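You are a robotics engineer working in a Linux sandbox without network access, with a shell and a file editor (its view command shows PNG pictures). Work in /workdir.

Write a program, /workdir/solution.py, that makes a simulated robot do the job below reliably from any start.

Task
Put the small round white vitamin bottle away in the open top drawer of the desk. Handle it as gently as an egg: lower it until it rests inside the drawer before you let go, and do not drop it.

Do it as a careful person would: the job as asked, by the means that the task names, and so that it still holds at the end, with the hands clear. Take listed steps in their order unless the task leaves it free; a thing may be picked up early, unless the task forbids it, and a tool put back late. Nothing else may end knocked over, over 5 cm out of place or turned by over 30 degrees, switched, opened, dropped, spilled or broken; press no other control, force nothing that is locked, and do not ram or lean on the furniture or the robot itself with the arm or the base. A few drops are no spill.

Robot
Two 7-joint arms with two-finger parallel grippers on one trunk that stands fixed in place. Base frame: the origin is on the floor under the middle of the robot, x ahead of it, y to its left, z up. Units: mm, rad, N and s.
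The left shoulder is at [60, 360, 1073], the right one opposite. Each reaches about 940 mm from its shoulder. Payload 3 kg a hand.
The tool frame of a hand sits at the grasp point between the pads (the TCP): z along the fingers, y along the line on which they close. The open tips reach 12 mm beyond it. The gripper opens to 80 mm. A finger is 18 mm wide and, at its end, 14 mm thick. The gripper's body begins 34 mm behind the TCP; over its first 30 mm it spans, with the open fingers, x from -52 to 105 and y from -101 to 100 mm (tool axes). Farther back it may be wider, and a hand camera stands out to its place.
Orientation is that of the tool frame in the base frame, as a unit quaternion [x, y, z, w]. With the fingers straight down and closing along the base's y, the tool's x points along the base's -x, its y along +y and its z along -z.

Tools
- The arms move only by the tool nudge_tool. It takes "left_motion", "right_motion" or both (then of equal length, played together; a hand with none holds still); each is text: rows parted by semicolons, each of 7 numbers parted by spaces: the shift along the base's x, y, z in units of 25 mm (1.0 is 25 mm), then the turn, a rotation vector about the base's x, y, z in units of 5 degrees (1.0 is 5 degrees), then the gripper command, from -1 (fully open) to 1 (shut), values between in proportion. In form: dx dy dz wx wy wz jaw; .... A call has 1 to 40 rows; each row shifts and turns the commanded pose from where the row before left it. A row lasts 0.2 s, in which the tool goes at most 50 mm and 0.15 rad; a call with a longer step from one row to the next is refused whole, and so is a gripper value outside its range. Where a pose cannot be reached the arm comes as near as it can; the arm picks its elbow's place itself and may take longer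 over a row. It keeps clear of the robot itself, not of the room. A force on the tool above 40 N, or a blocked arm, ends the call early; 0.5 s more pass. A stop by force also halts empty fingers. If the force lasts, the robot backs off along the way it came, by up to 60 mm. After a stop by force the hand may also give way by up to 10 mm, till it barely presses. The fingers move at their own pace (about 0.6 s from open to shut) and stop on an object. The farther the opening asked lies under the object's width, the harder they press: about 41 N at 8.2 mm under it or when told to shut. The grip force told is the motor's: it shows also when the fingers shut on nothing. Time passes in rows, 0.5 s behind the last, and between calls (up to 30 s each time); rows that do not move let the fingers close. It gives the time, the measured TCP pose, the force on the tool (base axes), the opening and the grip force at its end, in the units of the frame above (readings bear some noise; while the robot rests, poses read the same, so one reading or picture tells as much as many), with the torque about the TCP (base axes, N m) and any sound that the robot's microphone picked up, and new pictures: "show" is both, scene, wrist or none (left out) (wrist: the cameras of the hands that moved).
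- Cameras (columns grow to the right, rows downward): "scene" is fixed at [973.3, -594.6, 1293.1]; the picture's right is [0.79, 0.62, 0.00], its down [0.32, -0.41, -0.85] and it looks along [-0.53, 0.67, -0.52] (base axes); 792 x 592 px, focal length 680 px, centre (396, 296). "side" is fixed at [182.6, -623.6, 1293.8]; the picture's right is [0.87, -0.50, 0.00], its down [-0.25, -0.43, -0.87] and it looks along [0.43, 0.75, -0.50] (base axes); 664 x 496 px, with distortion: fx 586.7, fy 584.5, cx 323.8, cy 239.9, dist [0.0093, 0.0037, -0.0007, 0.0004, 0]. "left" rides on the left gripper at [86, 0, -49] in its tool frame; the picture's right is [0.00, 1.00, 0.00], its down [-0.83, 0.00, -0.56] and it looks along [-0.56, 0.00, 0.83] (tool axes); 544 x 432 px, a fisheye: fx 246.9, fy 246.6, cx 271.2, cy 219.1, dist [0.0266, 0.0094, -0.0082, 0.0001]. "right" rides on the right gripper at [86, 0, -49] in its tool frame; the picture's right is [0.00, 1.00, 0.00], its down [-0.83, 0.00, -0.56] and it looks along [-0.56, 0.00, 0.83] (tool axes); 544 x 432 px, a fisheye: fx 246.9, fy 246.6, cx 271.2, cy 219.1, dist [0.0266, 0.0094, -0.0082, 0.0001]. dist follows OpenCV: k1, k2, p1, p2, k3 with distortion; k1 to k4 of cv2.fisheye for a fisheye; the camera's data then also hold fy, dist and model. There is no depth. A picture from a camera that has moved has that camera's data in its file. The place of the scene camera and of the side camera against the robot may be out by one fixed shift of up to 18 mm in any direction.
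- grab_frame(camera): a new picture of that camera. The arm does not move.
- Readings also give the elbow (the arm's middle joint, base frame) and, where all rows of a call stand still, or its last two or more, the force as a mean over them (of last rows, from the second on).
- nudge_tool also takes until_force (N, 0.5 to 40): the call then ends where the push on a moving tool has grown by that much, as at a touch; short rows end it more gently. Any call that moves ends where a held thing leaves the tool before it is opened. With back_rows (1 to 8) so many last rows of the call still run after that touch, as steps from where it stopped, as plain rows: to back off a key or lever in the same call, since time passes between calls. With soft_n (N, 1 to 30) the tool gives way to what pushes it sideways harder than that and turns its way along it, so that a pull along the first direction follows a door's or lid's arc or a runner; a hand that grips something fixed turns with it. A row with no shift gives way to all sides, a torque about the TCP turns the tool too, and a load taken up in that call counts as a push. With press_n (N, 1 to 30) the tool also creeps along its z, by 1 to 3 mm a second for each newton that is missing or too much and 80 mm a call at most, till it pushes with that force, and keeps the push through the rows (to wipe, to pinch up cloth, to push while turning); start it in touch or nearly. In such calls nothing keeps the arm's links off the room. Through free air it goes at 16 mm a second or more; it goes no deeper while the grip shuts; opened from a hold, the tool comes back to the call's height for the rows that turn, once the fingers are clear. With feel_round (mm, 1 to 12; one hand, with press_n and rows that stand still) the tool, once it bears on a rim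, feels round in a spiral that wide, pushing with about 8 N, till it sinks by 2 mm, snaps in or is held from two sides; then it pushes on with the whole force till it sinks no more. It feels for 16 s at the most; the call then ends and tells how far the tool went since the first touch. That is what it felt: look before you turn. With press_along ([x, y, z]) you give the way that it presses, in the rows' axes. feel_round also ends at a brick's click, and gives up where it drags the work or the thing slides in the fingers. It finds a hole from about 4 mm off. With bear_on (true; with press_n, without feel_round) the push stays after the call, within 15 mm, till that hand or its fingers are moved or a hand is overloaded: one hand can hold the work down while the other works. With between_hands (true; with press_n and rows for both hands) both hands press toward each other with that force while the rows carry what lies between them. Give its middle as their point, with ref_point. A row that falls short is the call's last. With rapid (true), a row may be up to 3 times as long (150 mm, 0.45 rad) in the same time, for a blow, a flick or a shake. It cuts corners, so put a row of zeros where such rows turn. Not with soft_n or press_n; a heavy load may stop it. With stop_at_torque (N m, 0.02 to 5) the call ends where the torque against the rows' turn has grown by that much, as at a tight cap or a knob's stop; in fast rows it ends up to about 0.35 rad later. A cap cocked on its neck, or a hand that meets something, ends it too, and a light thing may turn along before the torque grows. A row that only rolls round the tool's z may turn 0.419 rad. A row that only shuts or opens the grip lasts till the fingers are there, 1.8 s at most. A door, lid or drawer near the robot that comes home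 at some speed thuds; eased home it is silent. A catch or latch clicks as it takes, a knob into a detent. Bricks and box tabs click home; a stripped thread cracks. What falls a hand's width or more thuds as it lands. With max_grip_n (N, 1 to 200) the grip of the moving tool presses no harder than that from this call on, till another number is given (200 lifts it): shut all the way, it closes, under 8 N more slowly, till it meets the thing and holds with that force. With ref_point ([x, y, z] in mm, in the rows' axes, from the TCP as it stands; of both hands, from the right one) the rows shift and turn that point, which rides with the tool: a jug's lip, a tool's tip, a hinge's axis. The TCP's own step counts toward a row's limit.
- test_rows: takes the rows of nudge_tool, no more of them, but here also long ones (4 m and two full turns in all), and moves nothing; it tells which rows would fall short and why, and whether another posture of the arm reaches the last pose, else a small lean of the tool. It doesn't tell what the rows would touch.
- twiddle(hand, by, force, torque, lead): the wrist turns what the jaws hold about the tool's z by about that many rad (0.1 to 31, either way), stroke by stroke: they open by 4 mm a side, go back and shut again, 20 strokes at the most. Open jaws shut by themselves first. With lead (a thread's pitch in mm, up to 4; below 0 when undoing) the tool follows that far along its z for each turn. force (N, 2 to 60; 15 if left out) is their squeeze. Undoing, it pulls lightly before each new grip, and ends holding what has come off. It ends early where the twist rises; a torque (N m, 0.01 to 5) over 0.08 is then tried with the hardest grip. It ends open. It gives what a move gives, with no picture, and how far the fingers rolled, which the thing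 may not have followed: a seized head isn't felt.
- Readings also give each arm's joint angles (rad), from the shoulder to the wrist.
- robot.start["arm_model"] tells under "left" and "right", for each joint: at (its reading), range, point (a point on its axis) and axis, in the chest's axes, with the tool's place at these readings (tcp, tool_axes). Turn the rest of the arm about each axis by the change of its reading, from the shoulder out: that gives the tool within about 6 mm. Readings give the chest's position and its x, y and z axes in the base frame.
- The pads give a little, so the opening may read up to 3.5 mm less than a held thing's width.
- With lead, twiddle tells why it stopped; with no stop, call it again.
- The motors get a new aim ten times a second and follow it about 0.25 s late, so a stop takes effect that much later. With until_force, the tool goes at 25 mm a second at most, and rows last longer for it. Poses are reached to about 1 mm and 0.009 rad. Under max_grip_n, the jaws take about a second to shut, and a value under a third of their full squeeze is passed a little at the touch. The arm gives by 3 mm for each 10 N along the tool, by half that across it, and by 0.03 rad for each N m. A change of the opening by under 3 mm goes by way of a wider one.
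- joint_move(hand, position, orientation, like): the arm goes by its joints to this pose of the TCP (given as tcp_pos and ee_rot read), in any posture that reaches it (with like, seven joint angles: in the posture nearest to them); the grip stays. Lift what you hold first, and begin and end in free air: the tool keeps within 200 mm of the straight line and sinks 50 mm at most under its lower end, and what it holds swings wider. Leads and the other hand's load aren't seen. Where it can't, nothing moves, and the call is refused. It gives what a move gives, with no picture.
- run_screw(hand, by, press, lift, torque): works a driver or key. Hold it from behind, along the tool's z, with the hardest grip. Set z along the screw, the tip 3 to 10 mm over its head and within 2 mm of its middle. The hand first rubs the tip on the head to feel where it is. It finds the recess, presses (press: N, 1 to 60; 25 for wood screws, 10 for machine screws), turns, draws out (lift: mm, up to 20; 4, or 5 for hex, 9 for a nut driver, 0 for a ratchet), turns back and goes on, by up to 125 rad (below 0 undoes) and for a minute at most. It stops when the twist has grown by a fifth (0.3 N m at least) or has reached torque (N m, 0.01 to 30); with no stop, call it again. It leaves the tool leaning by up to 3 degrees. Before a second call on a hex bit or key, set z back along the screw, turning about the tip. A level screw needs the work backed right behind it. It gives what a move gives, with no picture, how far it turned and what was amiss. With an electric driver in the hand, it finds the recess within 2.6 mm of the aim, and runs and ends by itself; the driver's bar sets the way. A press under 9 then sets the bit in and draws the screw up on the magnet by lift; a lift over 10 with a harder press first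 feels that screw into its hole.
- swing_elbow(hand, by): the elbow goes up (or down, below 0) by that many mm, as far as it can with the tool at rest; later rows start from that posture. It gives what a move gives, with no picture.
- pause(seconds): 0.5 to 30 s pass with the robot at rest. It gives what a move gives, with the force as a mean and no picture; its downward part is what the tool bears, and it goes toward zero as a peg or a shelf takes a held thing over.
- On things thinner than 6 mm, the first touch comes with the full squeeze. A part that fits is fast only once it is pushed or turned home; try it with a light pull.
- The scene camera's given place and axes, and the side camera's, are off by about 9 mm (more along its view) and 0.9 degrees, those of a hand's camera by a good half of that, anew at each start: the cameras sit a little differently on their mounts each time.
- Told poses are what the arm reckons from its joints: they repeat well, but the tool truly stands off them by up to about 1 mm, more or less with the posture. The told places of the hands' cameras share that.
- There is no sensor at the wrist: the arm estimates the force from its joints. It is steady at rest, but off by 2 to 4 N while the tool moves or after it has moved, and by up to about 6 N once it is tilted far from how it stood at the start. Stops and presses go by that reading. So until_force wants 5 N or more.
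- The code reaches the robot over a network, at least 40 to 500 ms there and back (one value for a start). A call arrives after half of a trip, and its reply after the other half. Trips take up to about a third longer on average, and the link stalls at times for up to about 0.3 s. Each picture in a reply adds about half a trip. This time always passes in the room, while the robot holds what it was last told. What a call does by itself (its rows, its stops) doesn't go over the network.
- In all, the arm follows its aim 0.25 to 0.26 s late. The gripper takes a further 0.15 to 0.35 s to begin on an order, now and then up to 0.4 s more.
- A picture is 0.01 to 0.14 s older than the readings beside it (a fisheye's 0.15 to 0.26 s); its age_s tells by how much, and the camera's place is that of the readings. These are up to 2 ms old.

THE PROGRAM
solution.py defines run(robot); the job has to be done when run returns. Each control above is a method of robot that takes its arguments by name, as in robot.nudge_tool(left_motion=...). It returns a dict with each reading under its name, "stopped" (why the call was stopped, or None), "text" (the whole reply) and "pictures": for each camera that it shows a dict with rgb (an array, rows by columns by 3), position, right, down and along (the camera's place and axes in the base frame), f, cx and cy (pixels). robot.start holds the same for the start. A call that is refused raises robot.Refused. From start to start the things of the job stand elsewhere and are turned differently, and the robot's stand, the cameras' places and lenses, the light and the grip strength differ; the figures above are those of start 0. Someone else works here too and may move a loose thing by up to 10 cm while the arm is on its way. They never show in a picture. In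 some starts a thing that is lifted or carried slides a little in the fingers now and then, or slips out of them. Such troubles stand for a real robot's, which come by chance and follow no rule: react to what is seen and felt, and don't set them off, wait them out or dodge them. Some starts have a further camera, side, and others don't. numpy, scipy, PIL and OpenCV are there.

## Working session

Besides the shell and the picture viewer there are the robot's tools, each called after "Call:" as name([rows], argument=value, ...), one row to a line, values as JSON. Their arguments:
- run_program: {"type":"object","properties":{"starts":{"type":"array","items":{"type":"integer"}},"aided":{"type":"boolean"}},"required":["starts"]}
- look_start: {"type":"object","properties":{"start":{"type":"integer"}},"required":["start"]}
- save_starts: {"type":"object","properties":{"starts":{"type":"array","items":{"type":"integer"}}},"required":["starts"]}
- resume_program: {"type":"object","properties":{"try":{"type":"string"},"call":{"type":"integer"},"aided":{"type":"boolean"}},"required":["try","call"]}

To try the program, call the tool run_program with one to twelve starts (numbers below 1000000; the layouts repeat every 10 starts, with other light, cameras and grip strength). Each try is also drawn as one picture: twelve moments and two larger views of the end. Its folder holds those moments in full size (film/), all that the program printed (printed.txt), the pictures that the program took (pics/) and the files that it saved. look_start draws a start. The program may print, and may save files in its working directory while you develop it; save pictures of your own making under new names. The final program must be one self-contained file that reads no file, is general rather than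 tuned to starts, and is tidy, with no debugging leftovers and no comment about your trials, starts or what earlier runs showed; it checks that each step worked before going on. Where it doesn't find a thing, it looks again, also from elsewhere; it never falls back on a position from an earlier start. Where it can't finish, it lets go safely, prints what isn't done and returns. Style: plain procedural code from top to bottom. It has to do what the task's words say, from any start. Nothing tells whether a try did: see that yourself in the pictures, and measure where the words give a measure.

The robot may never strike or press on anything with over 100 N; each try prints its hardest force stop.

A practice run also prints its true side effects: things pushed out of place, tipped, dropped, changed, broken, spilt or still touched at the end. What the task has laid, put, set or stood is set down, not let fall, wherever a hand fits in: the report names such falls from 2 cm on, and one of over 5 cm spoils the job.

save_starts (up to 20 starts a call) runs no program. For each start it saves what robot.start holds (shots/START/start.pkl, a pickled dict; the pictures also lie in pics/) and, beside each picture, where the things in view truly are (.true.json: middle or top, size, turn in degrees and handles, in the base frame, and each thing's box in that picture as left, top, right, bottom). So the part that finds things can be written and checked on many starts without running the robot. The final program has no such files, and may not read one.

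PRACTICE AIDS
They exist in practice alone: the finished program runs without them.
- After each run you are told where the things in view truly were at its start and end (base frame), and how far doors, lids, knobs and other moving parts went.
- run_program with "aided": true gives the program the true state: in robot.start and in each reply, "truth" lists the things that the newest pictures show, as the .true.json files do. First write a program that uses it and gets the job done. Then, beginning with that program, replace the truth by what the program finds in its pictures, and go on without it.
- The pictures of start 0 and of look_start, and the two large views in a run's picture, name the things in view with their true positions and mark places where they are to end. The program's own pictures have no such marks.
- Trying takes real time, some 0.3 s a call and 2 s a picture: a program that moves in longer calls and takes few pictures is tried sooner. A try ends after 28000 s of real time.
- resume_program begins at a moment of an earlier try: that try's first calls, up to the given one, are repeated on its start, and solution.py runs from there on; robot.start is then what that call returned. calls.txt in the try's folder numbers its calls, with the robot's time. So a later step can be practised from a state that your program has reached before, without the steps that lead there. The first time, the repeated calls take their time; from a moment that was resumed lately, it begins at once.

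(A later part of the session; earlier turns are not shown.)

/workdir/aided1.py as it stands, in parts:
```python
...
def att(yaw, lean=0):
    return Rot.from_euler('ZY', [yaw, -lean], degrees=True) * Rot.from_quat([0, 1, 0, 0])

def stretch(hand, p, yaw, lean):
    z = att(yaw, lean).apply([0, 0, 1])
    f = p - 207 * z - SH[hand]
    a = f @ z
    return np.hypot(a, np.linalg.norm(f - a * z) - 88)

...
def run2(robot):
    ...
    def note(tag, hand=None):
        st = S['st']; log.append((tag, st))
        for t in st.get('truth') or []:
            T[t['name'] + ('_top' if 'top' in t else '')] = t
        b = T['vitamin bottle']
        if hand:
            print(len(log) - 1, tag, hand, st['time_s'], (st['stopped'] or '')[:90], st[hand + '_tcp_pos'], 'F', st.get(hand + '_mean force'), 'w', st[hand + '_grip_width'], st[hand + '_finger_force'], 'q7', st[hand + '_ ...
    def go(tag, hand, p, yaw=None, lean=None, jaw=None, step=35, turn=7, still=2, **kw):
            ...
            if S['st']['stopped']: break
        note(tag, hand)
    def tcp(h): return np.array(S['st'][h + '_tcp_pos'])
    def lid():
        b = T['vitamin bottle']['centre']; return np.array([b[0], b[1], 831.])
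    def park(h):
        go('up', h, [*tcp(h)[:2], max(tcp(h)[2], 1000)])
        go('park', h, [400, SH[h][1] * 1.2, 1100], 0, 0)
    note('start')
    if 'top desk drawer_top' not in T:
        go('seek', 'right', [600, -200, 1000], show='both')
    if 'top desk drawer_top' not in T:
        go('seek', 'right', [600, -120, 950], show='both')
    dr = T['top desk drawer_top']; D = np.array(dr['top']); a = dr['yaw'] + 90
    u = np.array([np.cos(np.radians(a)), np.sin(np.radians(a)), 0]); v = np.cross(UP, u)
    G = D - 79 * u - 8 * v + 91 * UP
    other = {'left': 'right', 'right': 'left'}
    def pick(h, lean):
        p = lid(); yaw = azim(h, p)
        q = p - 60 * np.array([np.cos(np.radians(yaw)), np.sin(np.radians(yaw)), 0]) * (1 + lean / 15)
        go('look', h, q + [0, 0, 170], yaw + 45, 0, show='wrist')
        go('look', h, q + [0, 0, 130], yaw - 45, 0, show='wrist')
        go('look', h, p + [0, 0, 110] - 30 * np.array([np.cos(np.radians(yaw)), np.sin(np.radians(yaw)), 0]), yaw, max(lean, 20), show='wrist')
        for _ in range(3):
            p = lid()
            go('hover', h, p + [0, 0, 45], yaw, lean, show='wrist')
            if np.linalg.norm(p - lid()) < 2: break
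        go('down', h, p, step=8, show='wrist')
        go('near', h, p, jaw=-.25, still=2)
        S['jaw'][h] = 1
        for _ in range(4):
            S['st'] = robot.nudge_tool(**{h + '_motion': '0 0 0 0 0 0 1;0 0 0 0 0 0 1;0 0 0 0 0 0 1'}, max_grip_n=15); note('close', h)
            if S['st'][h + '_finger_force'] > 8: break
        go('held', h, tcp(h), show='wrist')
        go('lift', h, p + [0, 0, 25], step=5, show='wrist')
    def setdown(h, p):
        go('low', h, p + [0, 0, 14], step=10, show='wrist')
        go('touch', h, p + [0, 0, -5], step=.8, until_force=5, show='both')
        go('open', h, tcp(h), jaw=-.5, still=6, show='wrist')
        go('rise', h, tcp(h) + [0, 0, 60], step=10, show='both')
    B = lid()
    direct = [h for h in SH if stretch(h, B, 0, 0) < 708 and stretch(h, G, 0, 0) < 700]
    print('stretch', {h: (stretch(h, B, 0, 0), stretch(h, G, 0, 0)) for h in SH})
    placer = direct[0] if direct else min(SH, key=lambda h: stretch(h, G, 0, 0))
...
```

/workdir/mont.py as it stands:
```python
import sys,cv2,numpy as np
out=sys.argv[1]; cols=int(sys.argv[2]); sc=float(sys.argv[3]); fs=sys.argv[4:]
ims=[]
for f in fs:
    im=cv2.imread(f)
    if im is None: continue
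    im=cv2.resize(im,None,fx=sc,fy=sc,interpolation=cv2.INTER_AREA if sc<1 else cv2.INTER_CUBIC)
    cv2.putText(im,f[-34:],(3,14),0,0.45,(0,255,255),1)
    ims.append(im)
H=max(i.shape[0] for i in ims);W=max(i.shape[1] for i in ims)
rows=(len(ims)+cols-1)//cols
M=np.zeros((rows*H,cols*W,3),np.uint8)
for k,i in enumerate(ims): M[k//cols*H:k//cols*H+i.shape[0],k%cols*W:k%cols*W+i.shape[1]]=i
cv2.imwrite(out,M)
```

```bash
cd /workdir; for s in 1 2 3; do echo == $s; sed -E 's/stopped in row.*asked; the ?/STOP/; s/\[\]$//; s/q7 [-0-9.]+//' runs/004_start$s/trace.txt | cut -c1-190 | tail -n 10 | head -n 9; done; python3 mont.py v/a.png 3 1 $(ls runs/004_start1/pics/*right.png | tail -n 6)
```

```text
== 1
33 lift right 90.0  [684.1, 8.8, 855.4] F [0.39, -0.96, -1.66] w 39.3 13.0  | B [685.0, 8.0, 812.0] 0 [685.0, 8.0, 854.0] 
34 carry right 97.4  [681.5, -194.9, 855.5] F [0.53, -0.53, -0.53] w 39.3 13.4  | B [681.0, -196.0, 812.0] 0 [681.0, -196.0, 854.0] 
35 carry right 101.5  [490.3, -193.2, 855.8] F [0.88, 0.51, -1.46] w 39.3 12.9  | B [489.0, -194.0, 812.0] 0 [489.0, -194.0, 854.0] 
36 lower right 105.3  [491.1, -194.6, 719.9] F [0.57, -0.81, -0.9] w 39.3 12.6  | B [491.0, -195.0, 676.0] 0 [490.0, -195.0, 719.0] 
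37 low right 107.9  [491.5, -194.4, 672.1] F [0.99, -0.84, -1.52] w 39.3 12.9  | B [490.0, -195.0, 628.0] 0 [491.0, -195.0, 671.0] 
38 touch right 112.7 STOP[491.7, -194.2, 658.9] F None w 39.3 12.9  | B [490.0, -196.0, 615.0] 1 [491.0, -195.0, 658.0] 
39 open right 115.2  [491.5, -194.3, 658.9] F [0.81, -0.53, -1.13] w 60.3 0.1  | B [491.0, -185.0, 615.0] 0 [491.0, -185.0, 657.0] 
40 rise right 117.9  [491.2, -194.6, 718.4] F [0.26, 0.07, -0.6] w 60.3 0.1  | B [491.0, -185.0, 615.0] 0 [491.0, -185.0, 657.0] 
41 up right 120.7  [491.1, -193.4, 900.3] F [0.1, -0.8, -0.94] w 60.3 0.2  | B [491.0, -185.0, 615.0] 0 [491.0, -185.0, 657.0] 
== 2
33 lift right 87.0  [649.8, 90.7, 856.0] F [0.96, -0.28, -1.13] w 39.1 12.9  | B [649.0, 91.0, 813.0] 0 [649.0, 91.0, 855.0] 
34 carry right 95.3  [673.6, -52.8, 856.3] F [1.79, -0.24, -0.3] w 39.1 12.7  | B [674.0, -52.0, 813.0] 1 [673.0, -52.0, 855.0] 
35 carry right 98.4  [661.7, -178.9, 856.5] F [0.68, -0.64, -1.74] w 39.1 12.2  | B [661.0, -178.0, 813.0] 0 [661.0, -178.0, 856.0] 
36 lower right 102.1  [660.1, -179.1, 719.8] F [1.48, -1.06, -1.13] w 39.1 12.8  | B [660.0, -178.0, 677.0] 1 [660.0, -179.0, 719.0] 
37 low right 104.8  [660.2, -178.5, 671.7] F [1.64, -1.2, -0.99] w 39.1 12.7  | B [660.0, -178.0, 629.0] 0 [660.0, -178.0, 671.0] 
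38 touch right 109.8 STOP[661.1, -178.4, 658.1] F None w 39.1 12.8  | B [661.0, -177.0, 615.0] 0 [661.0, -178.0, 658.0] 
39 open right 112.3  [661.1, -178.5, 658.1] F [-0.41, -0.82, 0.15] w 60.2 0.0  | B [666.0, -186.0, 615.0] 0 [666.0, -186.0, 658.0] 
40 rise right 114.8  [660.4, -178.3, 718.1] F [1.23, -2.25, -1.58] w 60.2 0.1  | B [667.0, -187.0, 615.0] 0 [667.0, -187.0, 657.0] 
41 up right 117.5  [661.2, -178.8, 899.8] F [1.15, -0.68, -1.47] w 60.2 0.0  | B [667.0, -187.0, 615.0] 0 [667.0, -187.0, 657.0] 
== 3
33 lift right 96.3  [634.9, -41.8, 856.4] F [-0.6, 0.59, -2.12] w 38.9 12.5  | B [635.0, -42.0, 813.0] 0 [635.0, -42.0, 856.0] 
34 carry right 104.1  [632.3, -243.1, 856.3] F [-0.68, 0.93, 0.7] w 38.9 12.6  | B [633.0, -244.0, 813.0] 0 [633.0, -244.0, 856.0] 
35 carry right 108.3  [440.5, -244.3, 856.8] F [-0.67, -0.08, 0.24] w 38.9 12.4  | B [441.0, -245.0, 814.0] 0 [441.0, -245.0, 856.0] 
36 lower right 112.3  [441.2, -244.7, 720.0] F [-1.12, -1.18, 0.78] w 38.9 12.4  | B [442.0, -245.0, 677.0] 1 [442.0, -245.0, 720.0] 
37 low right 115.1  [440.4, -243.7, 671.3] F [-0.14, 0.46, 0.53] w 38.9 11.7  | B [441.0, -244.0, 628.0] 1 [441.0, -244.0, 671.0] 
38 touch right 120.1 STOP[440.8, -243.6, 658.3] F None w 38.9 12.4  | B [442.0, -244.0, 615.0] 0 [442.0, -244.0, 658.0] 
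39 open right 122.9  [440.8, -243.6, 658.3] F [-0.93, 0.93, 0.04] w 59.8 0.0  | B [441.0, -234.0, 615.0] 0 [441.0, -234.0, 657.0] 
40 rise right 125.7  [440.3, -244.0, 717.8] F [-1.91, 0.74, -0.08] w 59.8 0.1  | B [441.0, -233.0, 615.0] 0 [441.0, -233.0, 657.0] 
41 up right 128.7  [441.3, -244.1, 900.9] F [-2.54, 0.57, -0.04] w 59.8 0.0  | B [441.0, -233.0, 615.0] 0 [441.0, -233.0, 657.0] 
```

View /workdir/v/a.png

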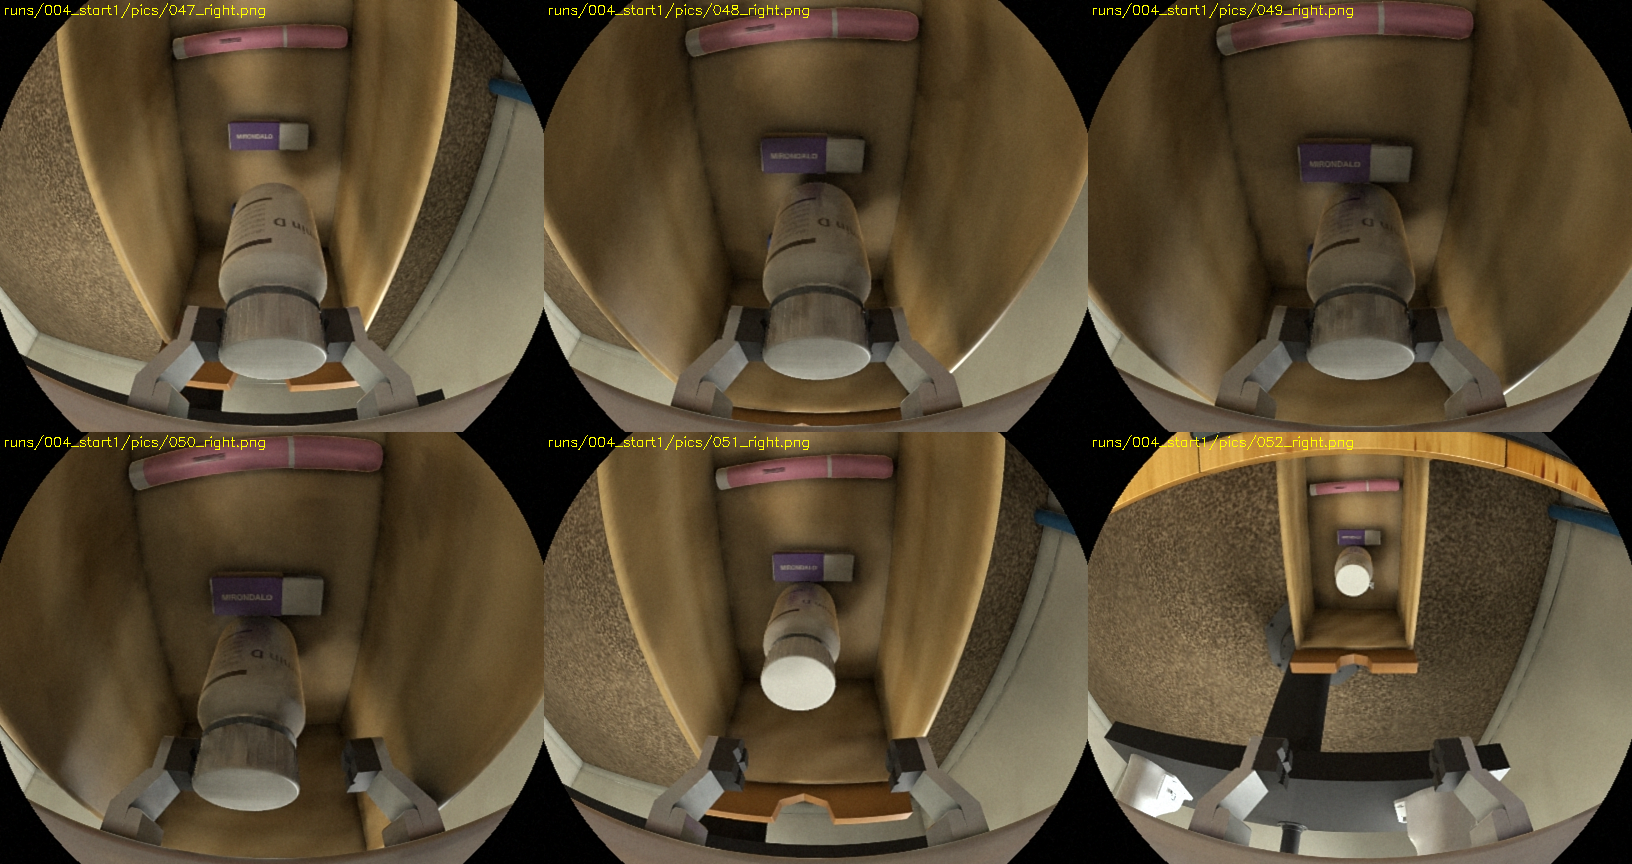

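```bash
cd /workdir; tail -n 7 runs/004_start1/calls.txt; cat > solution.py <<'E'
import numpy as np
def run(robot):
    def rep(tag, st):
        T = {t['name']: t for t in st.get('truth') or []}
        b = T.get('vitamin bottle', {})
        print(tag, st['time_s'], bool(st['stopped']), st['right_tcp_pos'], st.get('right_mean force', st['right_force']), st['right_grip_width'], st['right_finger_force'], b.get('centre'), b.get('tilt'), T.get('lid', {}).get('centre'))
    def n(tag, rows, **k):
        st = robot.nudge_tool(right_motion=';'.join(rows), **k); rep(tag, st); return st
    rep('start', robot.start)
    n('down', ['0 0 -0.06 0 0 0 1'] * 7 + ['0 0 0 0 0 0 1'] * 3)
    for i in range(7):
        n('step', ['0 0 -0.02 0 0 0 1'] + ['0 0 0 0 0 0 1'] * 4)
    n('look', ['0 0 0 0 0 0 1'] * 4, show='wrist')
    for w in [36, 40, 44, 48, 52, 60]:
        j = 1 - w / 40
        n('open %d' % w, ['0 0 0 0 0 0 %g' % j] * 4, show='wrist')
E
```

```text
34 101.5 s nudge_tool
35 105.3 s nudge_tool
36 107.9 s nudge_tool
37 112.7 s nudge_tool
38 115.2 s nudge_tool
39 117.9 s nudge_tool
40 120.7 s nudge_tool
```

Call:
resume_program(try="004_start1", call=36, aided=true)

```text
start 1: the program ran to its end; ended at 138 s after 15 calls; force stops 0; side effects: vitamins/cap is still touched; picture: runs/005_start1/film.png
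truly, at the start (base frame, mm): vitamin bottle middle [861.0, 85.0, 788.0], turned -58.0 degrees; top desk drawer top [570.0, -186.0, 567.0], turned -90.0 degrees; lid middle [861.0, 85.0, 830.0], turned -58.0 degrees
truly, at the end (base frame, mm): vitamin bottle middle [491.0, -202.0, 616.0], turned 92.0 degrees; top desk drawer top [570.0, -186.0, 567.0], turned -90.0 degrees; lid middle [491.0, -205.0, 659.0], turned 92.0 degrees; top desk drawer middle [541.0, -186.0, 609.0], slid to 280.0 (shut 0.0, open 290.0); eraser middle [530.0, -192.0, 573.0], turned -91.0 degrees; usb stick middle [455.0, -186.0, 571.0], turned -95.0 degrees; highlighter middle [605.0, -186.0, 576.0], turned -87.0 degrees; usb stick middle [680.0, -192.0, 571.0], turned -83.0 degrees; middle desk drawer middle [820.0, -186.0, 445.0], slid to 0.0 (shut 0.0, open 290.0)
truly, parts that move: earbud case lid turns from 0 (shut) to 105 (open) degrees: -0 at the start, -0 to -0 on the way, -0 at the end; low c synth key slides from 0 (shut) to 6 (open) mm: -0 at the start, -0 to -0 on the way, -0 at the end; low d synth key slides from 0 (shut) to 6 (open) mm: -0 at the start, -0 to -0 on the way, -0 at the end; low e synth key slides from 0 (shut) to 6 (open) mm: -0 at the start, -0 to -0 on the way, -0 at the end; low c sharp synth key slides from 0 (shut) to 6 (open) mm: -0 at the start, -0 to -0 on the way, -0 at the end; low d sharp synth key slides from 0 (shut) to 6 (open) mm: -0 at the start, -0 to -0 on the way, -0 at the end; low f synth key slides from 0 (shut) to 6 (open) mm: -0 at the start, -0 to -0 on the way, -0 at the end; low g synth key slides from 0 (shut) to 6 (open) mm: -0 at the start, -0 to -0 on the way, -0 at the end
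start 107.9 False [491.4, -194.2, 671.9] [0.99, -0.84, -1.52] 39.3 13.0 [490.0, -195.0, 628.0] 0 [491.0, -195.0, 671.0]
down 110.9 False [491.6, -194.7, 661.3] [0.84, -0.5, -2.16] 39.3 13.1 [491.0, -196.0, 618.0] 0 [491.0, -196.0, 660.0]
step 112.7 False [491.6, -194.7, 661.3] [0.71, -0.53, -2.19] 39.3 13.0 [491.0, -196.0, 618.0] 0 [491.0, -196.0, 660.0]
step 114.5 False [491.6, -194.7, 661.3] [0.74, -0.58, -2.2] 39.3 12.9 [491.0, -196.0, 618.0] 0 [491.0, -196.0, 660.0]
step 116.5 False [491.9, -194.5, 660.1] [0.54, -0.86, -1.87] 39.3 13.0 [491.0, -196.0, 616.0] 0 [491.0, -196.0, 659.0]
step 118.3 False [491.9, -194.5, 660.0] [0.49, -0.82, -1.83] 39.3 13.0 [491.0, -196.0, 616.0] 0 [491.0, -196.0, 659.0]
step 120.3 False [491.7, -194.9, 659.0] [0.8, -0.82, -1.93] 39.3 12.9 [491.0, -196.0, 615.0] 0 [491.0, -196.0, 658.0]
step 122.2 False [491.7, -194.8, 659.0] [0.84, -0.82, -1.96] 39.3 13.0 [491.0, -196.0, 615.0] 0 [491.0, -196.0, 658.0]
step 124.0 False [491.7, -194.8, 658.7] [0.33, -0.84, 0.92] 39.3 12.8 [491.0, -196.0, 615.0] 0 [491.0, -196.0, 658.0]
look 125.7 False [491.7, -194.8, 658.7] [0.46, -0.72, 1.24] 39.3 13.1 [491.0, -196.0, 615.0] 0 [491.0, -196.0, 657.0]
open 36 127.4 False [491.7, -194.8, 658.7] [0.48, -0.68, 1.23] 39.3 12.8 [491.0, -196.0, 615.0] 0 [491.0, -196.0, 657.0]
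open 40 129.8 False [491.7, -194.1, 658.1] [0.63, -0.8, -0.42] 45.3 0.1 [491.0, -195.0, 616.0] 4 [491.0, -198.0, 658.0]
open 44 132.1 False [491.7, -194.1, 658.1] [0.8, -1.03, -1.65] 44.3 0.0 [491.0, -195.0, 616.0] 3 [491.0, -197.0, 658.0]
open 48 134.0 False [491.7, -194.1, 658.0] [0.59, -1.01, -1.6] 48.3 0.1 [491.0, -197.0, 616.0] 4 [491.0, -199.0, 658.0]
open 52 135.8 False [491.8, -194.1, 658.0] [0.46, -0.95, -1.66] 52.2 0.2 [491.0, -198.0, 616.0] 4 [491.0, -201.0, 658.0]
open 60 138.0 False [491.7, -194.1, 658.0] [0.38, -0.84, -1.62] 60.3 0.0 [491.0, -202.0, 616.0] 4 [491.0, -205.0, 659.0]
```

```bash
cd /workdir; for s in 1 2 3 4 8 9; do grep -A2 -E "touch left" runs/004_start$s/trace.txt | sed -E 's/stopped in row.*asked; the ?/STOP/; s/\[\]$//; s/q7 [-0-9.]+//; s/ F (None|\[[^]]*\])//' | cut -c1-150; done; python3 - <<'E'
import cv2,glob,numpy as np
fs=sorted(glob.glob('/workdir/runs/005_start1/pics/*right.png'))[-7:]
fs=[fs[0],fs[2],fs[4],fs[6]]
ims=[cv2.resize(np.clip(cv2.imread(f)[270:400,160:390]*2.2,0,255).astype(np.uint8),None,fx=3.2,fy=3.2,interpolation=cv2.INTER_CUBIC) for f in fs]
cv2.imwrite('/workdir/v/a.png',np.vstack([np.hstack(ims[:2]),np.hstack(ims[2:])]))
E
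```

```text
15 touch left 37.0 STOP [684.9, 9.0, 831.0] w 39.4 11.8  | B [685.0, 8.0, 788.0] 0 [685.0, 8.0, 831.0] 
16 open left 39.5  [685.1, 9.0, 831.2] w 60.4 0.1  | B [684.0, 9.0, 788.0] 0 [684.0, 9.0, 830.0] 
17 rise left 42.1  [685.1, 8.4, 890.8] w 60.4 0.1  | B [684.0, 9.0, 788.0] 0 [684.0, 9.0, 830.0] 
15 touch left 34.2 STOP [655.4, 102.7, 831.2] w 39.1 13.2  | B [656.0, 103.0, 788.0] 0 [656.0, 103.0, 831.0] 
16 open left 36.6  [654.4, 102.0, 831.0] w 59.8 0.1  | B [651.0, 93.0, 788.0] 0 [651.0, 93.0, 830.0] 
17 rise left 39.1  [654.5, 102.5, 890.9] w 59.8 0.1  | B [650.0, 91.0, 788.0] 0 [650.0, 91.0, 830.0] 
15 touch left 38.8 STOP [635.1, -40.9, 830.8] w 38.9 12.6  | B [635.0, -41.0, 788.0] 0 [635.0, -40.0, 831.0] 
16 open left 41.6  [634.3, -40.5, 830.9] w 59.8 0.0  | B [635.0, -41.0, 788.0] 0 [635.0, -41.0, 830.0] 
17 rise left 44.5  [634.8, -40.7, 890.8] w 59.8 0.0  | B [635.0, -41.0, 788.0] 0 [635.0, -41.0, 830.0] 
15 touch left 35.3 STOP [753.7, 79.7, 833.9] w 39.1 13.4  | B [754.0, 80.0, 791.0] 0 [754.0, 80.0, 834.0] 
16 open left 37.4  [753.7, 79.6, 833.9] w 60.0 0.1  | B [754.0, 89.0, 792.0] 2 [754.0, 91.0, 834.0] 
17 rise left 39.6  [753.3, 79.9, 894.0] w 60.0 0.1  | B [753.0, 94.0, 791.0] 0 [753.0, 94.0, 833.0] 
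15 touch left 38.2 STOP [818.3, 81.9, 834.0] w 38.9 14.1  | B [819.0, 81.0, 791.0] 1 [819.0, 81.0, 834.0] 
16 open left 40.6  [817.5, 82.4, 833.9] w 60.0 0.1  | B [820.0, 84.0, 791.0] 0 [820.0, 84.0, 833.0] 
17 rise left 43.1  [816.7, 82.8, 893.9] w 60.0 0.1  | B [820.0, 84.0, 791.0] 0 [820.0, 84.0, 833.0] 
15 touch left 38.3 STOP [789.7, 116.6, 834.1] w 38.9 12.7  | B [789.0, 117.0, 791.0] 0 [789.0, 116.0, 834.0] 
16 open left 40.9  [789.7, 116.6, 834.1] w 59.8 0.0  | B [789.0, 117.0, 791.0] 0 [789.0, 117.0, 833.0] 
17 rise left 43.4  [789.8, 116.5, 894.3] w 59.8 0.0  | B [789.0, 117.0, 791.0] 0 [789.0, 117.0, 833.0] 
```

View /workdir/v/a.png

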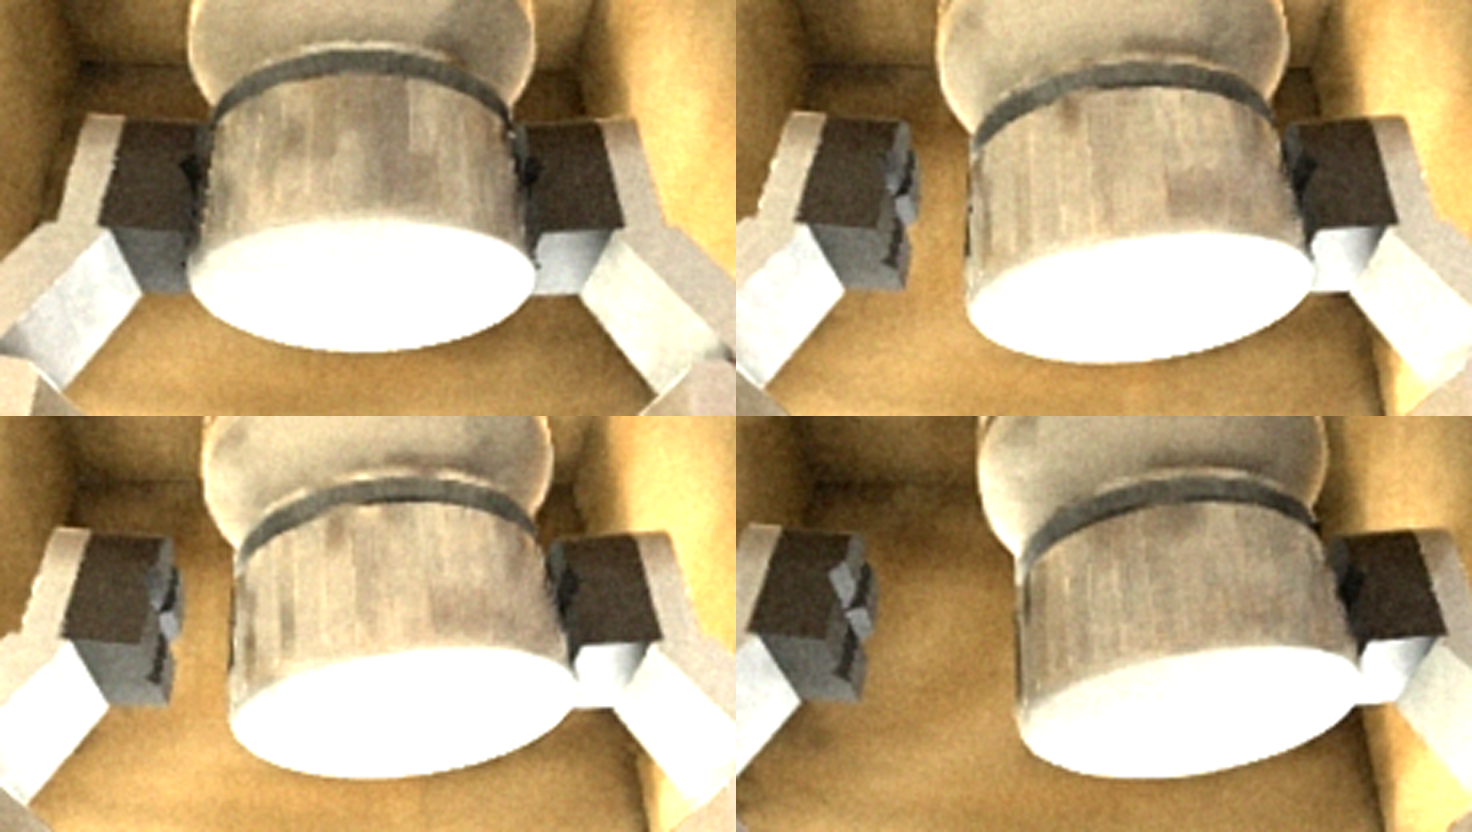

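```bash
cd /workdir; python3 - <<'E'
s=open('aided1.py').read()
i=s.index("    note('start')")
s=s[:i]+'''    note('start')
    import sys
    park('left'); h = 'right'
    go('hover', h, lid() + [0, 0, 60], 30, 0, show='wrist')
    out = open('res.txt', 'w')
    for F, dz in [(5, 0), (8, 0), (15, 0), (30, 0), (15, 4), (15, -2)]:
        res = []
        for yaw in [10, 27, 41, 58, 70, 85]:
            p = lid() + [0, 0, dz]
            go('hover', h, p + [0, 0, 30], yaw, 0, jaw=-.4)
            go('down', h, p, step=8); go('down', h, p, step=8, jaw=-.2)
            S['jaw'][h] = 1
            for _ in range(6):
                S['st'] = robot.nudge_tool(**{h + '_motion': '0 0 0 0 0 0 1;0 0 0 0 0 0 1;0 0 0 0 0 0 1'}, max_grip_n=F); note('close', h)
                if S['st'][h + '_finger_force'] > F * .6: break
            go('lift', h, p + [0, 0, 8], step=3)
            w = S['st'][h + '_grip_width']; f = S['st'][h + '_finger_force']
            go('touch', h, p + [0, 0, -4], step=.6, until_force=5)
            b0 = np.array(T['lid']['centre'])
            go('open', h, tcp(h), jaw=-.4, still=6)
            b1 = np.array(T['lid']['centre']); t1 = T['vitamin bottle']['tilt']
            go('rise', h, tcp(h) + [0, 0, 6], step=2)
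            b2 = np.array(T['lid']['centre']); t2 = T['vitamin bottle']['tilt']
            go('rise', h, tcp(h) + [0, 0, 24], step=3)
            b3 = np.array(T['lid']['centre'])
            res.append('w%.1f f%.0f d%.0f t%d z%.0f t%d e%.0f' % (w, f, np.linalg.norm(b1 - b0), t1, b2[2] - b0[2], t2, np.linalg.norm(b3 - b0)))
        print(F, dz, ' | '.join(res), file=out, flush=True)
'''
open('solution.py','w').write(s)
E
```

```text
(no output)
```

Call:
run_program(starts=[10], aided=true)

```text
start 10: the program ran to its end; ended at 730 s after 327 calls; force stops 0; side effects: none; picture: runs/006_start10/film.png
truly, at the start (base frame, mm): vitamin bottle middle [620.0, 141.0, 788.0], turned -164.0 degrees; top desk drawer top [711.0, -117.0, 567.0], turned -45.0 degrees; lid middle [620.0, 141.0, 830.0], turned -164.0 degrees; drinking straw middle [594.0, 508.0, 844.0], turned -47.0 degrees; ballpoint pen middle [600.0, 410.0, 746.0], turned 14.0 degrees; felt marker middle [584.0, 434.0, 746.0], turned -66.0 degrees; plastic cup middle [612.0, 503.0, 820.0], turned -45.0 degrees; spare keycap middle [649.0, 403.0, 745.0], turned -10.0 degrees; short pen middle [540.0, 476.0, 743.0], turned 73.0 degrees; earbud case lid middle [508.0, 499.0, 751.0], turned to -0.0 degrees (shut 0.0, open 105.0); marker cap middle [633.0, 456.0, 747.0], turned -66.0 degrees; empty earbud case middle [508.0, 499.0, 744.0], turned -15.0 degrees; memory stick middle [557.0, 549.0, 745.0], turned 155.0 degrees
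truly, at the end (base frame, mm): vitamin bottle middle [680.0, 93.0, 788.0], turned 164.0 degrees; top desk drawer top [711.0, -117.0, 567.0], turned -45.0 degrees; lid middle [680.0, 93.0, 830.0], turned 164.0 degrees; drinking straw middle [594.0, 508.0, 844.0], turned -47.0 degrees; spare keycap middle [649.0, 403.0, 745.0], turned -10.0 degrees; usb stick middle [793.0, -44.0, 571.0], turned -38.0 degrees; top desk drawer middle [691.0, -138.0, 609.0], slid to 280.0 (shut 0.0, open 290.0); low d synth key middle [933.0, 307.0, 777.0], slid to -0.0 (shut 0.0, open 6.0); low c synth key middle [920.0, 324.0, 777.0], slid to -0.0 (shut 0.0, open 6.0); highlighter middle [736.0, -93.0, 576.0], turned -42.0 degrees; ballpoint pen middle [600.0, 410.0, 746.0], turned 14.0 degrees; low e synth key middle [951.0, 297.0, 777.0], slid to -0.0 (shut 0.0, open 6.0); low f synth key middle [965.0, 285.0, 777.0], slid to -0.0 (shut 0.0, open 6.0); low g synth key middle [977.0, 268.0, 777.0], slid to -0.0 (shut 0.0, open 6.0); plastic cup middle [612.0, 503.0, 820.0], turned -45.0 degrees; low a synth key middle [992.0, 255.0, 777.0], slid to -0.0 (shut 0.0, open 6.0)
truly, parts that move: earbud case lid turns from 0 (shut) to 105 (open) degrees: -0 at the start, -0 to -0 on the way, -0 at the end; low c synth key slides from 0 (shut) to 6 (open) mm: -0 at the start, -0 to -0 on the way, -0 at the end; low d synth key slides from 0 (shut) to 6 (open) mm: -0 at the start, -0 to -0 on the way, -0 at the end; low e synth key slides from 0 (shut) to 6 (open) mm: -0 at the start, -0 to -0 on the way, -0 at the end; low f synth key slides from 0 (shut) to 6 (open) mm: -0 at the start, -0 to -0 on the way, -0 at the end; top desk drawer slides from 0 (shut) to 290 (open) mm: 280 at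 the start, 280 to 280 on the way, 280 at the end; low g synth key slides from 0 (shut) to 6 (open) mm: -0 at the start, -0 to -0 on the way, -0 at the end; low a synth key slides from 0 (shut) to 6 (open) mm: -0 at the start, -0 to -0 on the way, -0 at the end
```

```bash
cd /workdir; cat runs/006_start10/res.txt
```

```text
5 0 w39.1 f5 d1 t0 z-1 t0 e1 | w39.4 f6 d1 t0 z-1 t0 e1 | w38.6 f4 d1 t0 z-1 t0 e1 | w39.4 f6 d1 t0 z-1 t0 e1 | w38.9 f4 d8 t1 z0 t2 e11 | w39.4 f6 d1 t0 z-1 t0 e1
8 0 w39.4 f8 d1 t0 z-1 t0 e1 | w39.4 f8 d1 t0 z-1 t0 e1 | w38.9 f7 d8 t0 z0 t0 e8 | w39.4 f9 d1 t0 z-1 t0 e1 | w38.6 f9 d8 t0 z0 t0 e8 | w39.4 f9 d8 t0 z0 t0 e8
15 0 w39.1 f14 d8 t0 z-1 t0 e8 | w39.4 f14 d1 t0 z-1 t0 e1 | w38.6 f13 d8 t0 z0 t0 e8 | w39.1 f14 d1 t0 z-1 t0 e1 | w38.6 f13 d9 t0 z0 t2 e11 | w39.4 f14 d1 t0 z-1 t0 e1
30 0 w38.9 f28 d2 t0 z-1 t0 e2 | w38.9 f28 d6 t0 z-1 t0 e6 | w38.3 f28 d9 t3 z6 t3 e32 | w38.6 f28 d7 t5 z6 t3 e31 | w38.6 f28 d9 t4 z6 t3 e31 | w38.6 f28 d8 t4 z6 t3 e31
15 4 w38.6 f14 d7 t7 z5 t2 e30 | w38.6 f14 d9 t2 z5 t1 e30 | w38.6 f14 d8 t2 z5 t1 e30 | w38.6 f14 d8 t1 z6 t1 e31 | w38.6 f14 d9 t1 z6 t1 e30 | w38.6 f14 d9 t0 z6 t1 e31
15 -2 w38.6 f14 d0 t0 z0 t0 e0 | w39.4 f14 d1 t0 z-1 t0 e1 | w38.9 f14 d0 t0 z0 t0 e0 | w38.9 f13 d0 t0 z0 t0 e0 | w39.4 f14 d0 t0 z0 t0 e0 | w38.6 f14 d1 t0 z-1 t0 e1
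```

```bash
cd /workdir; python3 - <<'E'
s=open('aided1.py').read()
i=s.index("    note('start')")
s=s[:i]+'''    note('start')
    park('left'); h = 'right'
    go('hover', h, lid() + [0, 0, 60], 30, 0, show='wrist')
    out = open('res.txt', 'w')
    rng = np.random.default_rng(int(tcp('left')[0] * 1000 + robot.start['right_tcp_pos'][0] * 10))
    home = lid()
    def L(): return np.array(T['lid']['centre'])
    def stuck(b0): return np.linalg.norm((L() - b0)[:2]) > 2.9
    for rep in range(10):
      for F, dz, dx in [(8, -2, 0), (8, -4, 0), (14, -3, 0), (8, 0, 5.5), (8, 0, 0)]:
            yaw = rng.uniform(-10, 90)
            ex = att(yaw).apply([1, 0, 0])
            p = lid() + [0, 0, dz] + ex * (dx + rng.uniform(-1, 1))
            go('hover', h, p + [0, 0, 24], yaw, 0, jaw=-.4, still=0)
            go('down', h, p, step=12, jaw=-.2, still=1)
            S['jaw'][h] = 1
            for _ in range(6):
                S['st'] = robot.nudge_tool(**{h + '_motion': '0 0 0 0 0 0 1'}, max_grip_n=F); note('close', h)
                if S['st'][h + '_finger_force'] > F * .6: break
            go('lift', h, p + [0, 0, 6] + (home - lid()) * .5, step=4, still=1)
            w = S['st'][h + '_grip_width']
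            go('touch', h, tcp(h) - [0, 0, 10], step=.8, until_force=5)
            b0 = L()
            go('open', h, tcp(h), jaw=-.3, still=3)
            r = 'F%d dz%d dx%.0f w%.1f rel%.0f stuck%d' % (F, dz, dx, w, tcp(h)[2] - 830, stuck(b0))
            if stuck(b0):
                side = (L() - b0) * [1, 1, 0]; side /= np.linalg.norm(side)
                q = tcp(h)
                go('centre', h, q - side * 6, step=2, still=1)
                go('press', h, tcp(h) - [0, 0, 4], step=1, still=1); r += ' Fz%.1f tilt%d' % (S['st'][h + '_force'][2], T['vitamin bottle']['tilt'])
                b0 = L()
                go('try', h, tcp(h) + side * 6, step=2, still=1)
                r += ' after-press%d' % stuck(b0)
            go('rise', h, tcp(h) + [0, 0, 26], step=5, still=1)
            if L()[2] > 833:
                r += ' HUNG'
                go('touch', h, tcp(h) - [0, 0, 30], step=1.5, until_force=8)
                go('rise', h, tcp(h) + [0, 0, 30], step=5, still=1)
                r += ' z%.0f' % L()[2]
            print(r, file=out, flush=True)
            if T['vitamin bottle']['tilt'] > 20: return
'''
open('solution.py','w').write(s)
E
```

```text
(no output)
```

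Call:
run_program(starts=[20], aided=true)

```text
start 20: the program ran to its end; ended at 797 s after 377 calls; force stops 0; side effects: vitamins/cap is still touched; picture: runs/007_start20/film.png
truly, at the start (base frame, mm): vitamin bottle middle [620.0, 141.0, 788.0], turned -164.0 degrees; top desk drawer top [711.0, -117.0, 567.0], turned -45.0 degrees; lid middle [620.0, 141.0, 830.0], turned -164.0 degrees; drinking straw middle [594.0, 508.0, 844.0], turned -47.0 degrees; ballpoint pen middle [600.0, 410.0, 746.0], turned 14.0 degrees; plastic cup middle [612.0, 503.0, 820.0], turned -45.0 degrees; felt marker middle [584.0, 434.0, 746.0], turned -66.0 degrees; spare keycap middle [649.0, 403.0, 745.0], turned -10.0 degrees; short pen middle [540.0, 476.0, 743.0], turned 73.0 degrees; marker cap middle [633.0, 456.0, 747.0], turned -66.0 degrees; earbud case lid middle [508.0, 499.0, 751.0], turned to -0.0 degrees (shut 0.0, open 105.0); empty earbud case middle [508.0, 499.0, 744.0], turned -15.0 degrees
truly, at the end (base frame, mm): vitamin bottle middle [624.0, 136.0, 818.0], turned 135.0 degrees; top desk drawer top [711.0, -117.0, 567.0], turned -45.0 degrees; lid middle [625.0, 135.0, 860.0], turned 135.0 degrees; spare keycap middle [649.0, 403.0, 745.0], turned -10.0 degrees; ballpoint pen middle [600.0, 410.0, 746.0], turned 14.0 degrees; felt marker middle [584.0, 434.0, 746.0], turned -66.0 degrees; drinking straw middle [594.0, 508.0, 844.0], turned -47.0 degrees; marker cap middle [633.0, 456.0, 747.0], turned -66.0 degrees; plastic cup middle [612.0, 503.0, 820.0], turned -45.0 degrees; low c synth key middle [920.0, 324.0, 777.0], slid to -0.0 (shut 0.0, open 6.0); low d synth key middle [933.0, 307.0, 777.0], slid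 to -0.0 (shut 0.0, open 6.0); short pen middle [540.0, 476.0, 743.0], turned 73.0 degrees; earbud case lid middle [508.0, 499.0, 751.0], turned to -0.0 degrees (shut 0.0, open 105.0); low e synth key middle [951.0, 297.0, 777.0], slid to -0.0 (shut 0.0, open 6.0); empty earbud case middle [508.0, 499.0, 744.0], turned -15.0 degrees; top desk drawer middle [691.0, -138.0, 609.0], slid to 280.0 (shut 0.0, open 290.0)
truly, parts that move: earbud case lid turns from 0 (shut) to 105 (open) degrees: -0 at the start, -0 to -0 on the way, -0 at the end; low c synth key slides from 0 (shut) to 6 (open) mm: -0 at the start, -0 to -0 on the way, -0 at the end; low d synth key slides from 0 (shut) to 6 (open) mm: -0 at the start, -0 to -0 on the way, -0 at the end; low e synth key slides from 0 (shut) to 6 (open) mm: -0 at the start, -0 to -0 on the way, -0 at the end; low f synth key slides from 0 (shut) to 6 (open) mm: -0 at the start, -0 to -0 on the way, -0 at the end; top desk drawer slides from 0 (shut) to 290 (open) mm: 280 at the start, 280 to 280 on the way, 280 at the end
```

```bash
cd /workdir; sort runs/007_start20/res.txt | awk '{k=$1" "$2" "$3; $1=$2=$3=""; a[k]=a[k]"|"$0} END{for(k in a) print k, a[k]}' | tr -s ' '
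```

```text
F14 dz-3 dx0 | w38.6 rel-2 stuck0| w38.6 rel-2 stuck0| w38.9 rel-2 stuck0| w38.9 rel-2 stuck0| w38.9 rel-2 stuck0| w38.9 rel-6 stuck0| w39.2 rel-2 stuck0| w39.2 rel-2 stuck0| w39.2 rel-3 stuck0| w39.4 rel-2 stuck0
F8 dz0 dx0 | w38.6 rel1 stuck0| w38.6 rel1 stuck1 Fz5.3 tilt2 after-press1 HUNG z860| w38.9 rel1 stuck0| w38.9 rel2 stuck1 Fz6.2 tilt1 after-press1 HUNG z860| w39.2 rel1 stuck0| w39.2 rel2 stuck1 Fz-2.1 tilt0 after-press0| w39.4 rel0 stuck0| w39.4 rel1 stuck0| w39.4 rel1 stuck0| w39.4 rel1 stuck0
F8 dz0 dx6 | w38.6 rel1 stuck0| w38.6 rel1 stuck0| w38.9 rel1 stuck0| w38.9 rel1 stuck0| w38.9 rel1 stuck0| w39.2 rel1 stuck1 Fz5.4 tilt3 after-press1| w39.2 rel1 stuck1 Fz5.7 tilt3 after-press1 HUNG z830| w39.4 rel1 stuck0| w39.4 rel1 stuck1 Fz-1.2 tilt0 after-press0| w39.4 rel2 stuck0
F8 dz-4 dx0 | w38.9 rel-3 stuck0| w38.9 rel-3 stuck0| w38.9 rel-4 stuck0| w39.2 rel-3 stuck0| w39.2 rel-3 stuck0| w39.4 rel-3 stuck0| w39.4 rel-3 stuck0| w39.4 rel-3 stuck0| w39.4 rel-3 stuck0| w39.4 rel-3 stuck0
F8 dz-2 dx0 | w38.6 rel-1 stuck0| w38.6 rel-1 stuck0| w38.9 rel-1 stuck0| w38.9 rel-1 stuck0| w38.9 rel-1 stuck0| w39.2 rel-1 stuck0| w39.2 rel-1 stuck0| w39.4 rel-0 stuck0| w39.4 rel-0 stuck0| w39.4 rel-1 stuck0
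```

```bash
cd /workdir
python3 - <<'E'
s=open('aided1.py').read()
i=s.index("    note('start')")
s=s[:i]+'''    note('start')
    park('left'); h = 'right'
    out = open('res.txt', 'w')
    u = np.array([1, 1, 0]) / 2 ** .5
    G = np.array([711, -117, 0]) - 79 * u
    go('a', h, G + [0, 0, 900], 215, 0, jaw=0)
    for lean in [0, -15, -25]:
        go('a', h, G + [0, 0, 760], 215, lean)
        go('a', h, G + [0, 0, 680], step=8, until_force=6)
        go('a', h, G + [0, 0, 630], step=1.3, until_force=5, show='scene')
        print('lean', lean, tcp(h), S['st']['stopped'] is not None, S['st'][h + '_force'], S['st'][h + '_wrist_torque'], file=out, flush=True)
        go('a', h, G + [0, 0, 700])
    go('a', h, G + [0, 0, 950], 215, 0)
    go('hover', h, lid() + [0, 0, 120], 30, 0)
    go('hover', h, lid() + [0, 0, 60], 30, 0, show='wrist')
    rng = np.random.default_rng(5)
    home = lid()
    def L(): return np.array(T['lid']['centre'])
    def stuck(b0): return np.linalg.norm((L() - b0)[:2]) > 2.9
    for rep in range(5):
      for F, dz, F2 in [(10, 1, 3), (10, 4, 3), (10, 4, 10), (10, 8, 3)]:
            yaw = rng.uniform(-10, 90)
            p = lid() + [0, 0, dz]
            go('hover', h, p + [0, 0, 24], yaw, 0, jaw=-.4, still=0)
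            go('down', h, p, step=12, jaw=-.2, still=1)
            S['jaw'][h] = 1
            for _ in range(6):
                S['st'] = robot.nudge_tool(**{h + '_motion': '0 0 0 0 0 0 1'}, max_grip_n=F); note('close', h)
                if S['st'][h + '_finger_force'] > F * .6: break
            go('lift', h, p + [0, 0, 6] + (home - lid()) * .5, step=4, still=1)
            go('touch', h, tcp(h) - [0, 0, 10], step=.8, until_force=5)
            z0 = tcp(h)[2]
            go('ease', h, tcp(h), still=3, max_grip_n=F2)
            f2 = S['st'][h + '_finger_force']
            go('slide', h, [*tcp(h)[:2], 826], step=1, still=2, until_force=25)
            b0 = L()
            r = 'F%d dz%d F2_%d z0 %.0f f%.0f z%.0f Fz%.0f' % (F, dz, F2, z0, f2, tcp(h)[2], S['st'][h + '_force'][2])
            go('open', h, tcp(h), jaw=-.3, still=3)
            r += ' stuck%d' % stuck(b0)
            go('rise', h, tcp(h) + [0, 0, 26], step=5, still=1)
            if L()[2] > 833: r += ' HUNG'
            print(r, file=out, flush=True)
            if T['vitamin bottle']['tilt'] > 20: return
'''
open('solution.py','w').write(s)
E
```

```text
(no output)
```

Call:
run_program(starts=[30], aided=true)

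```text
start 30: the program ran to its end; ended at 434 s after 198 calls; force stops 0; side effects: none; picture: runs/008_start30/film.png
truly, at the start (base frame, mm): vitamin bottle middle [620.0, 141.0, 788.0], turned -164.0 degrees; top desk drawer top [711.0, -117.0, 567.0], turned -45.0 degrees; lid middle [620.0, 141.0, 830.0], turned -164.0 degrees; drinking straw middle [594.0, 508.0, 844.0], turned -47.0 degrees; ballpoint pen middle [599.0, 410.0, 746.0], turned 14.0 degrees; plastic cup middle [611.0, 503.0, 820.0], turned -45.0 degrees; spare keycap middle [649.0, 403.0, 745.0], turned -10.0 degrees; felt marker middle [584.0, 435.0, 746.0], turned -66.0 degrees; marker cap middle [633.0, 457.0, 747.0], turned -66.0 degrees; short pen middle [539.0, 476.0, 743.0], turned 73.0 degrees; earbud case lid middle [508.0, 499.0, 751.0], turned to -0.0 degrees (shut 0.0, open 105.0)
truly, at the end (base frame, mm): vitamin bottle middle [622.0, 143.0, 788.0], turned -166.0 degrees; top desk drawer top [712.0, -117.0, 567.0], turned -45.0 degrees; lid middle [622.0, 143.0, 830.0], turned -166.0 degrees; spare keycap middle [649.0, 403.0, 745.0], turned -10.0 degrees; ballpoint pen middle [599.0, 410.0, 746.0], turned 14.0 degrees; felt marker middle [584.0, 435.0, 746.0], turned -66.0 degrees; drinking straw middle [594.0, 508.0, 844.0], turned -47.0 degrees; marker cap middle [633.0, 457.0, 747.0], turned -66.0 degrees; plastic cup middle [611.0, 503.0, 820.0], turned -45.0 degrees; low c synth key middle [920.0, 324.0, 777.0], slid to -0.0 (shut 0.0, open 6.0); low d synth key middle [933.0, 307.0, 777.0], slid to -0.0 (shut 0.0, open 6.0); short pen middle [539.0, 476.0, 743.0], turned 73.0 degrees; earbud case lid middle [508.0, 499.0, 751.0],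 turned to -0.0 degrees (shut 0.0, open 105.0); low e synth key middle [951.0, 297.0, 777.0], slid to -0.0 (shut 0.0, open 6.0); usb stick middle [794.0, -43.0, 571.0], turned -38.0 degrees; top desk drawer middle [692.0, -137.0, 609.0], slid to 279.2 (shut 0.0, open 290.0)
truly, parts that move: earbud case lid turns from 0 (shut) to 105 (open) degrees: -0 at the start, -0 to -0 on the way, -0 at the end; top desk drawer slides from 0 (shut) to 290 (open) mm: 280 at the start, 279.2 to 280 on the way, 279.2 at the end; middle desk drawer slides from 0 (shut) to 290 (open) mm: 0 at the start, 0 to 0 on the way, 0 at the end; low c synth key slides from 0 (shut) to 6 (open) mm: -0 at the start, -0 to -0 on the way, -0 at the end; low d synth key slides from 0 (shut) to 6 (open) mm: -0 at the start, -0 to -0 on the way, -0 at the end; low e synth key slides from 0 (shut) to 6 (open) mm: -0 at the start, -0 to -0 on the way, -0 at the end; low f synth key slides from 0 (shut) to 6 (open) mm: -0 at the start, -0 to -0 on the way, -0 at the end
```

```bash
cd /workdir; grep lean runs/008_start30/res.txt; grep -v lean runs/008_start30/res.txt | sort | awk '{k=$1" "$2" "$3; $1=$2=$3=""; a[k]=a[k]"|"$0} END{for(k in a) print k, a[k]}' | tr -s ' '
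```

```text
lean 0 [ 655.4 -172.4  646.1] True [-0.1, -1.1, -0.3] [0.07, 0.11, 0.09]
lean -15 [ 655. -173.  651.] True [0.3, 0.3, 0.8] [-0.13, 0.04, -0.02]
lean -25 [ 655.3 -172.4  655.3] True [1.6, -1.0, 1.6] [-0.12, 0.26, 0.2]
F10 dz8 F2_3 | z0 839 f4 z827 Fz3 stuck0| z0 839 f4 z833 Fz10 stuck1| z0 839 f5 z833 Fz10 stuck0| z0 839 f5 z833 Fz12 stuck0| z0 840 f4 z833 Fz12 stuck0
F10 dz1 F2_3 | z0 832 f4 z830 Fz8 stuck0| z0 832 f4 z831 Fz7 stuck0| z0 832 f5 z831 Fz7 stuck0| z0 832 f5 z831 Fz7 stuck0| z0 832 f5 z831 Fz7 stuck0
F10 dz4 F2_10 | z0 835 f10 z835 Fz14 stuck0| z0 835 f11 z835 Fz13 stuck0| z0 835 f11 z835 Fz13 stuck0| z0 835 f12 z835 Fz14 stuck0| z0 835 f7 z832 Fz10 stuck0
F10 dz4 F2_3 | z0 835 f4 z833 Fz11 stuck0| z0 835 f5 z827 Fz4 stuck0| z0 835 f5 z831 Fz7 stuck0| z0 835 f5 z833 Fz10 stuck0| z0 836 f4 z833 Fz13 stuck0
```

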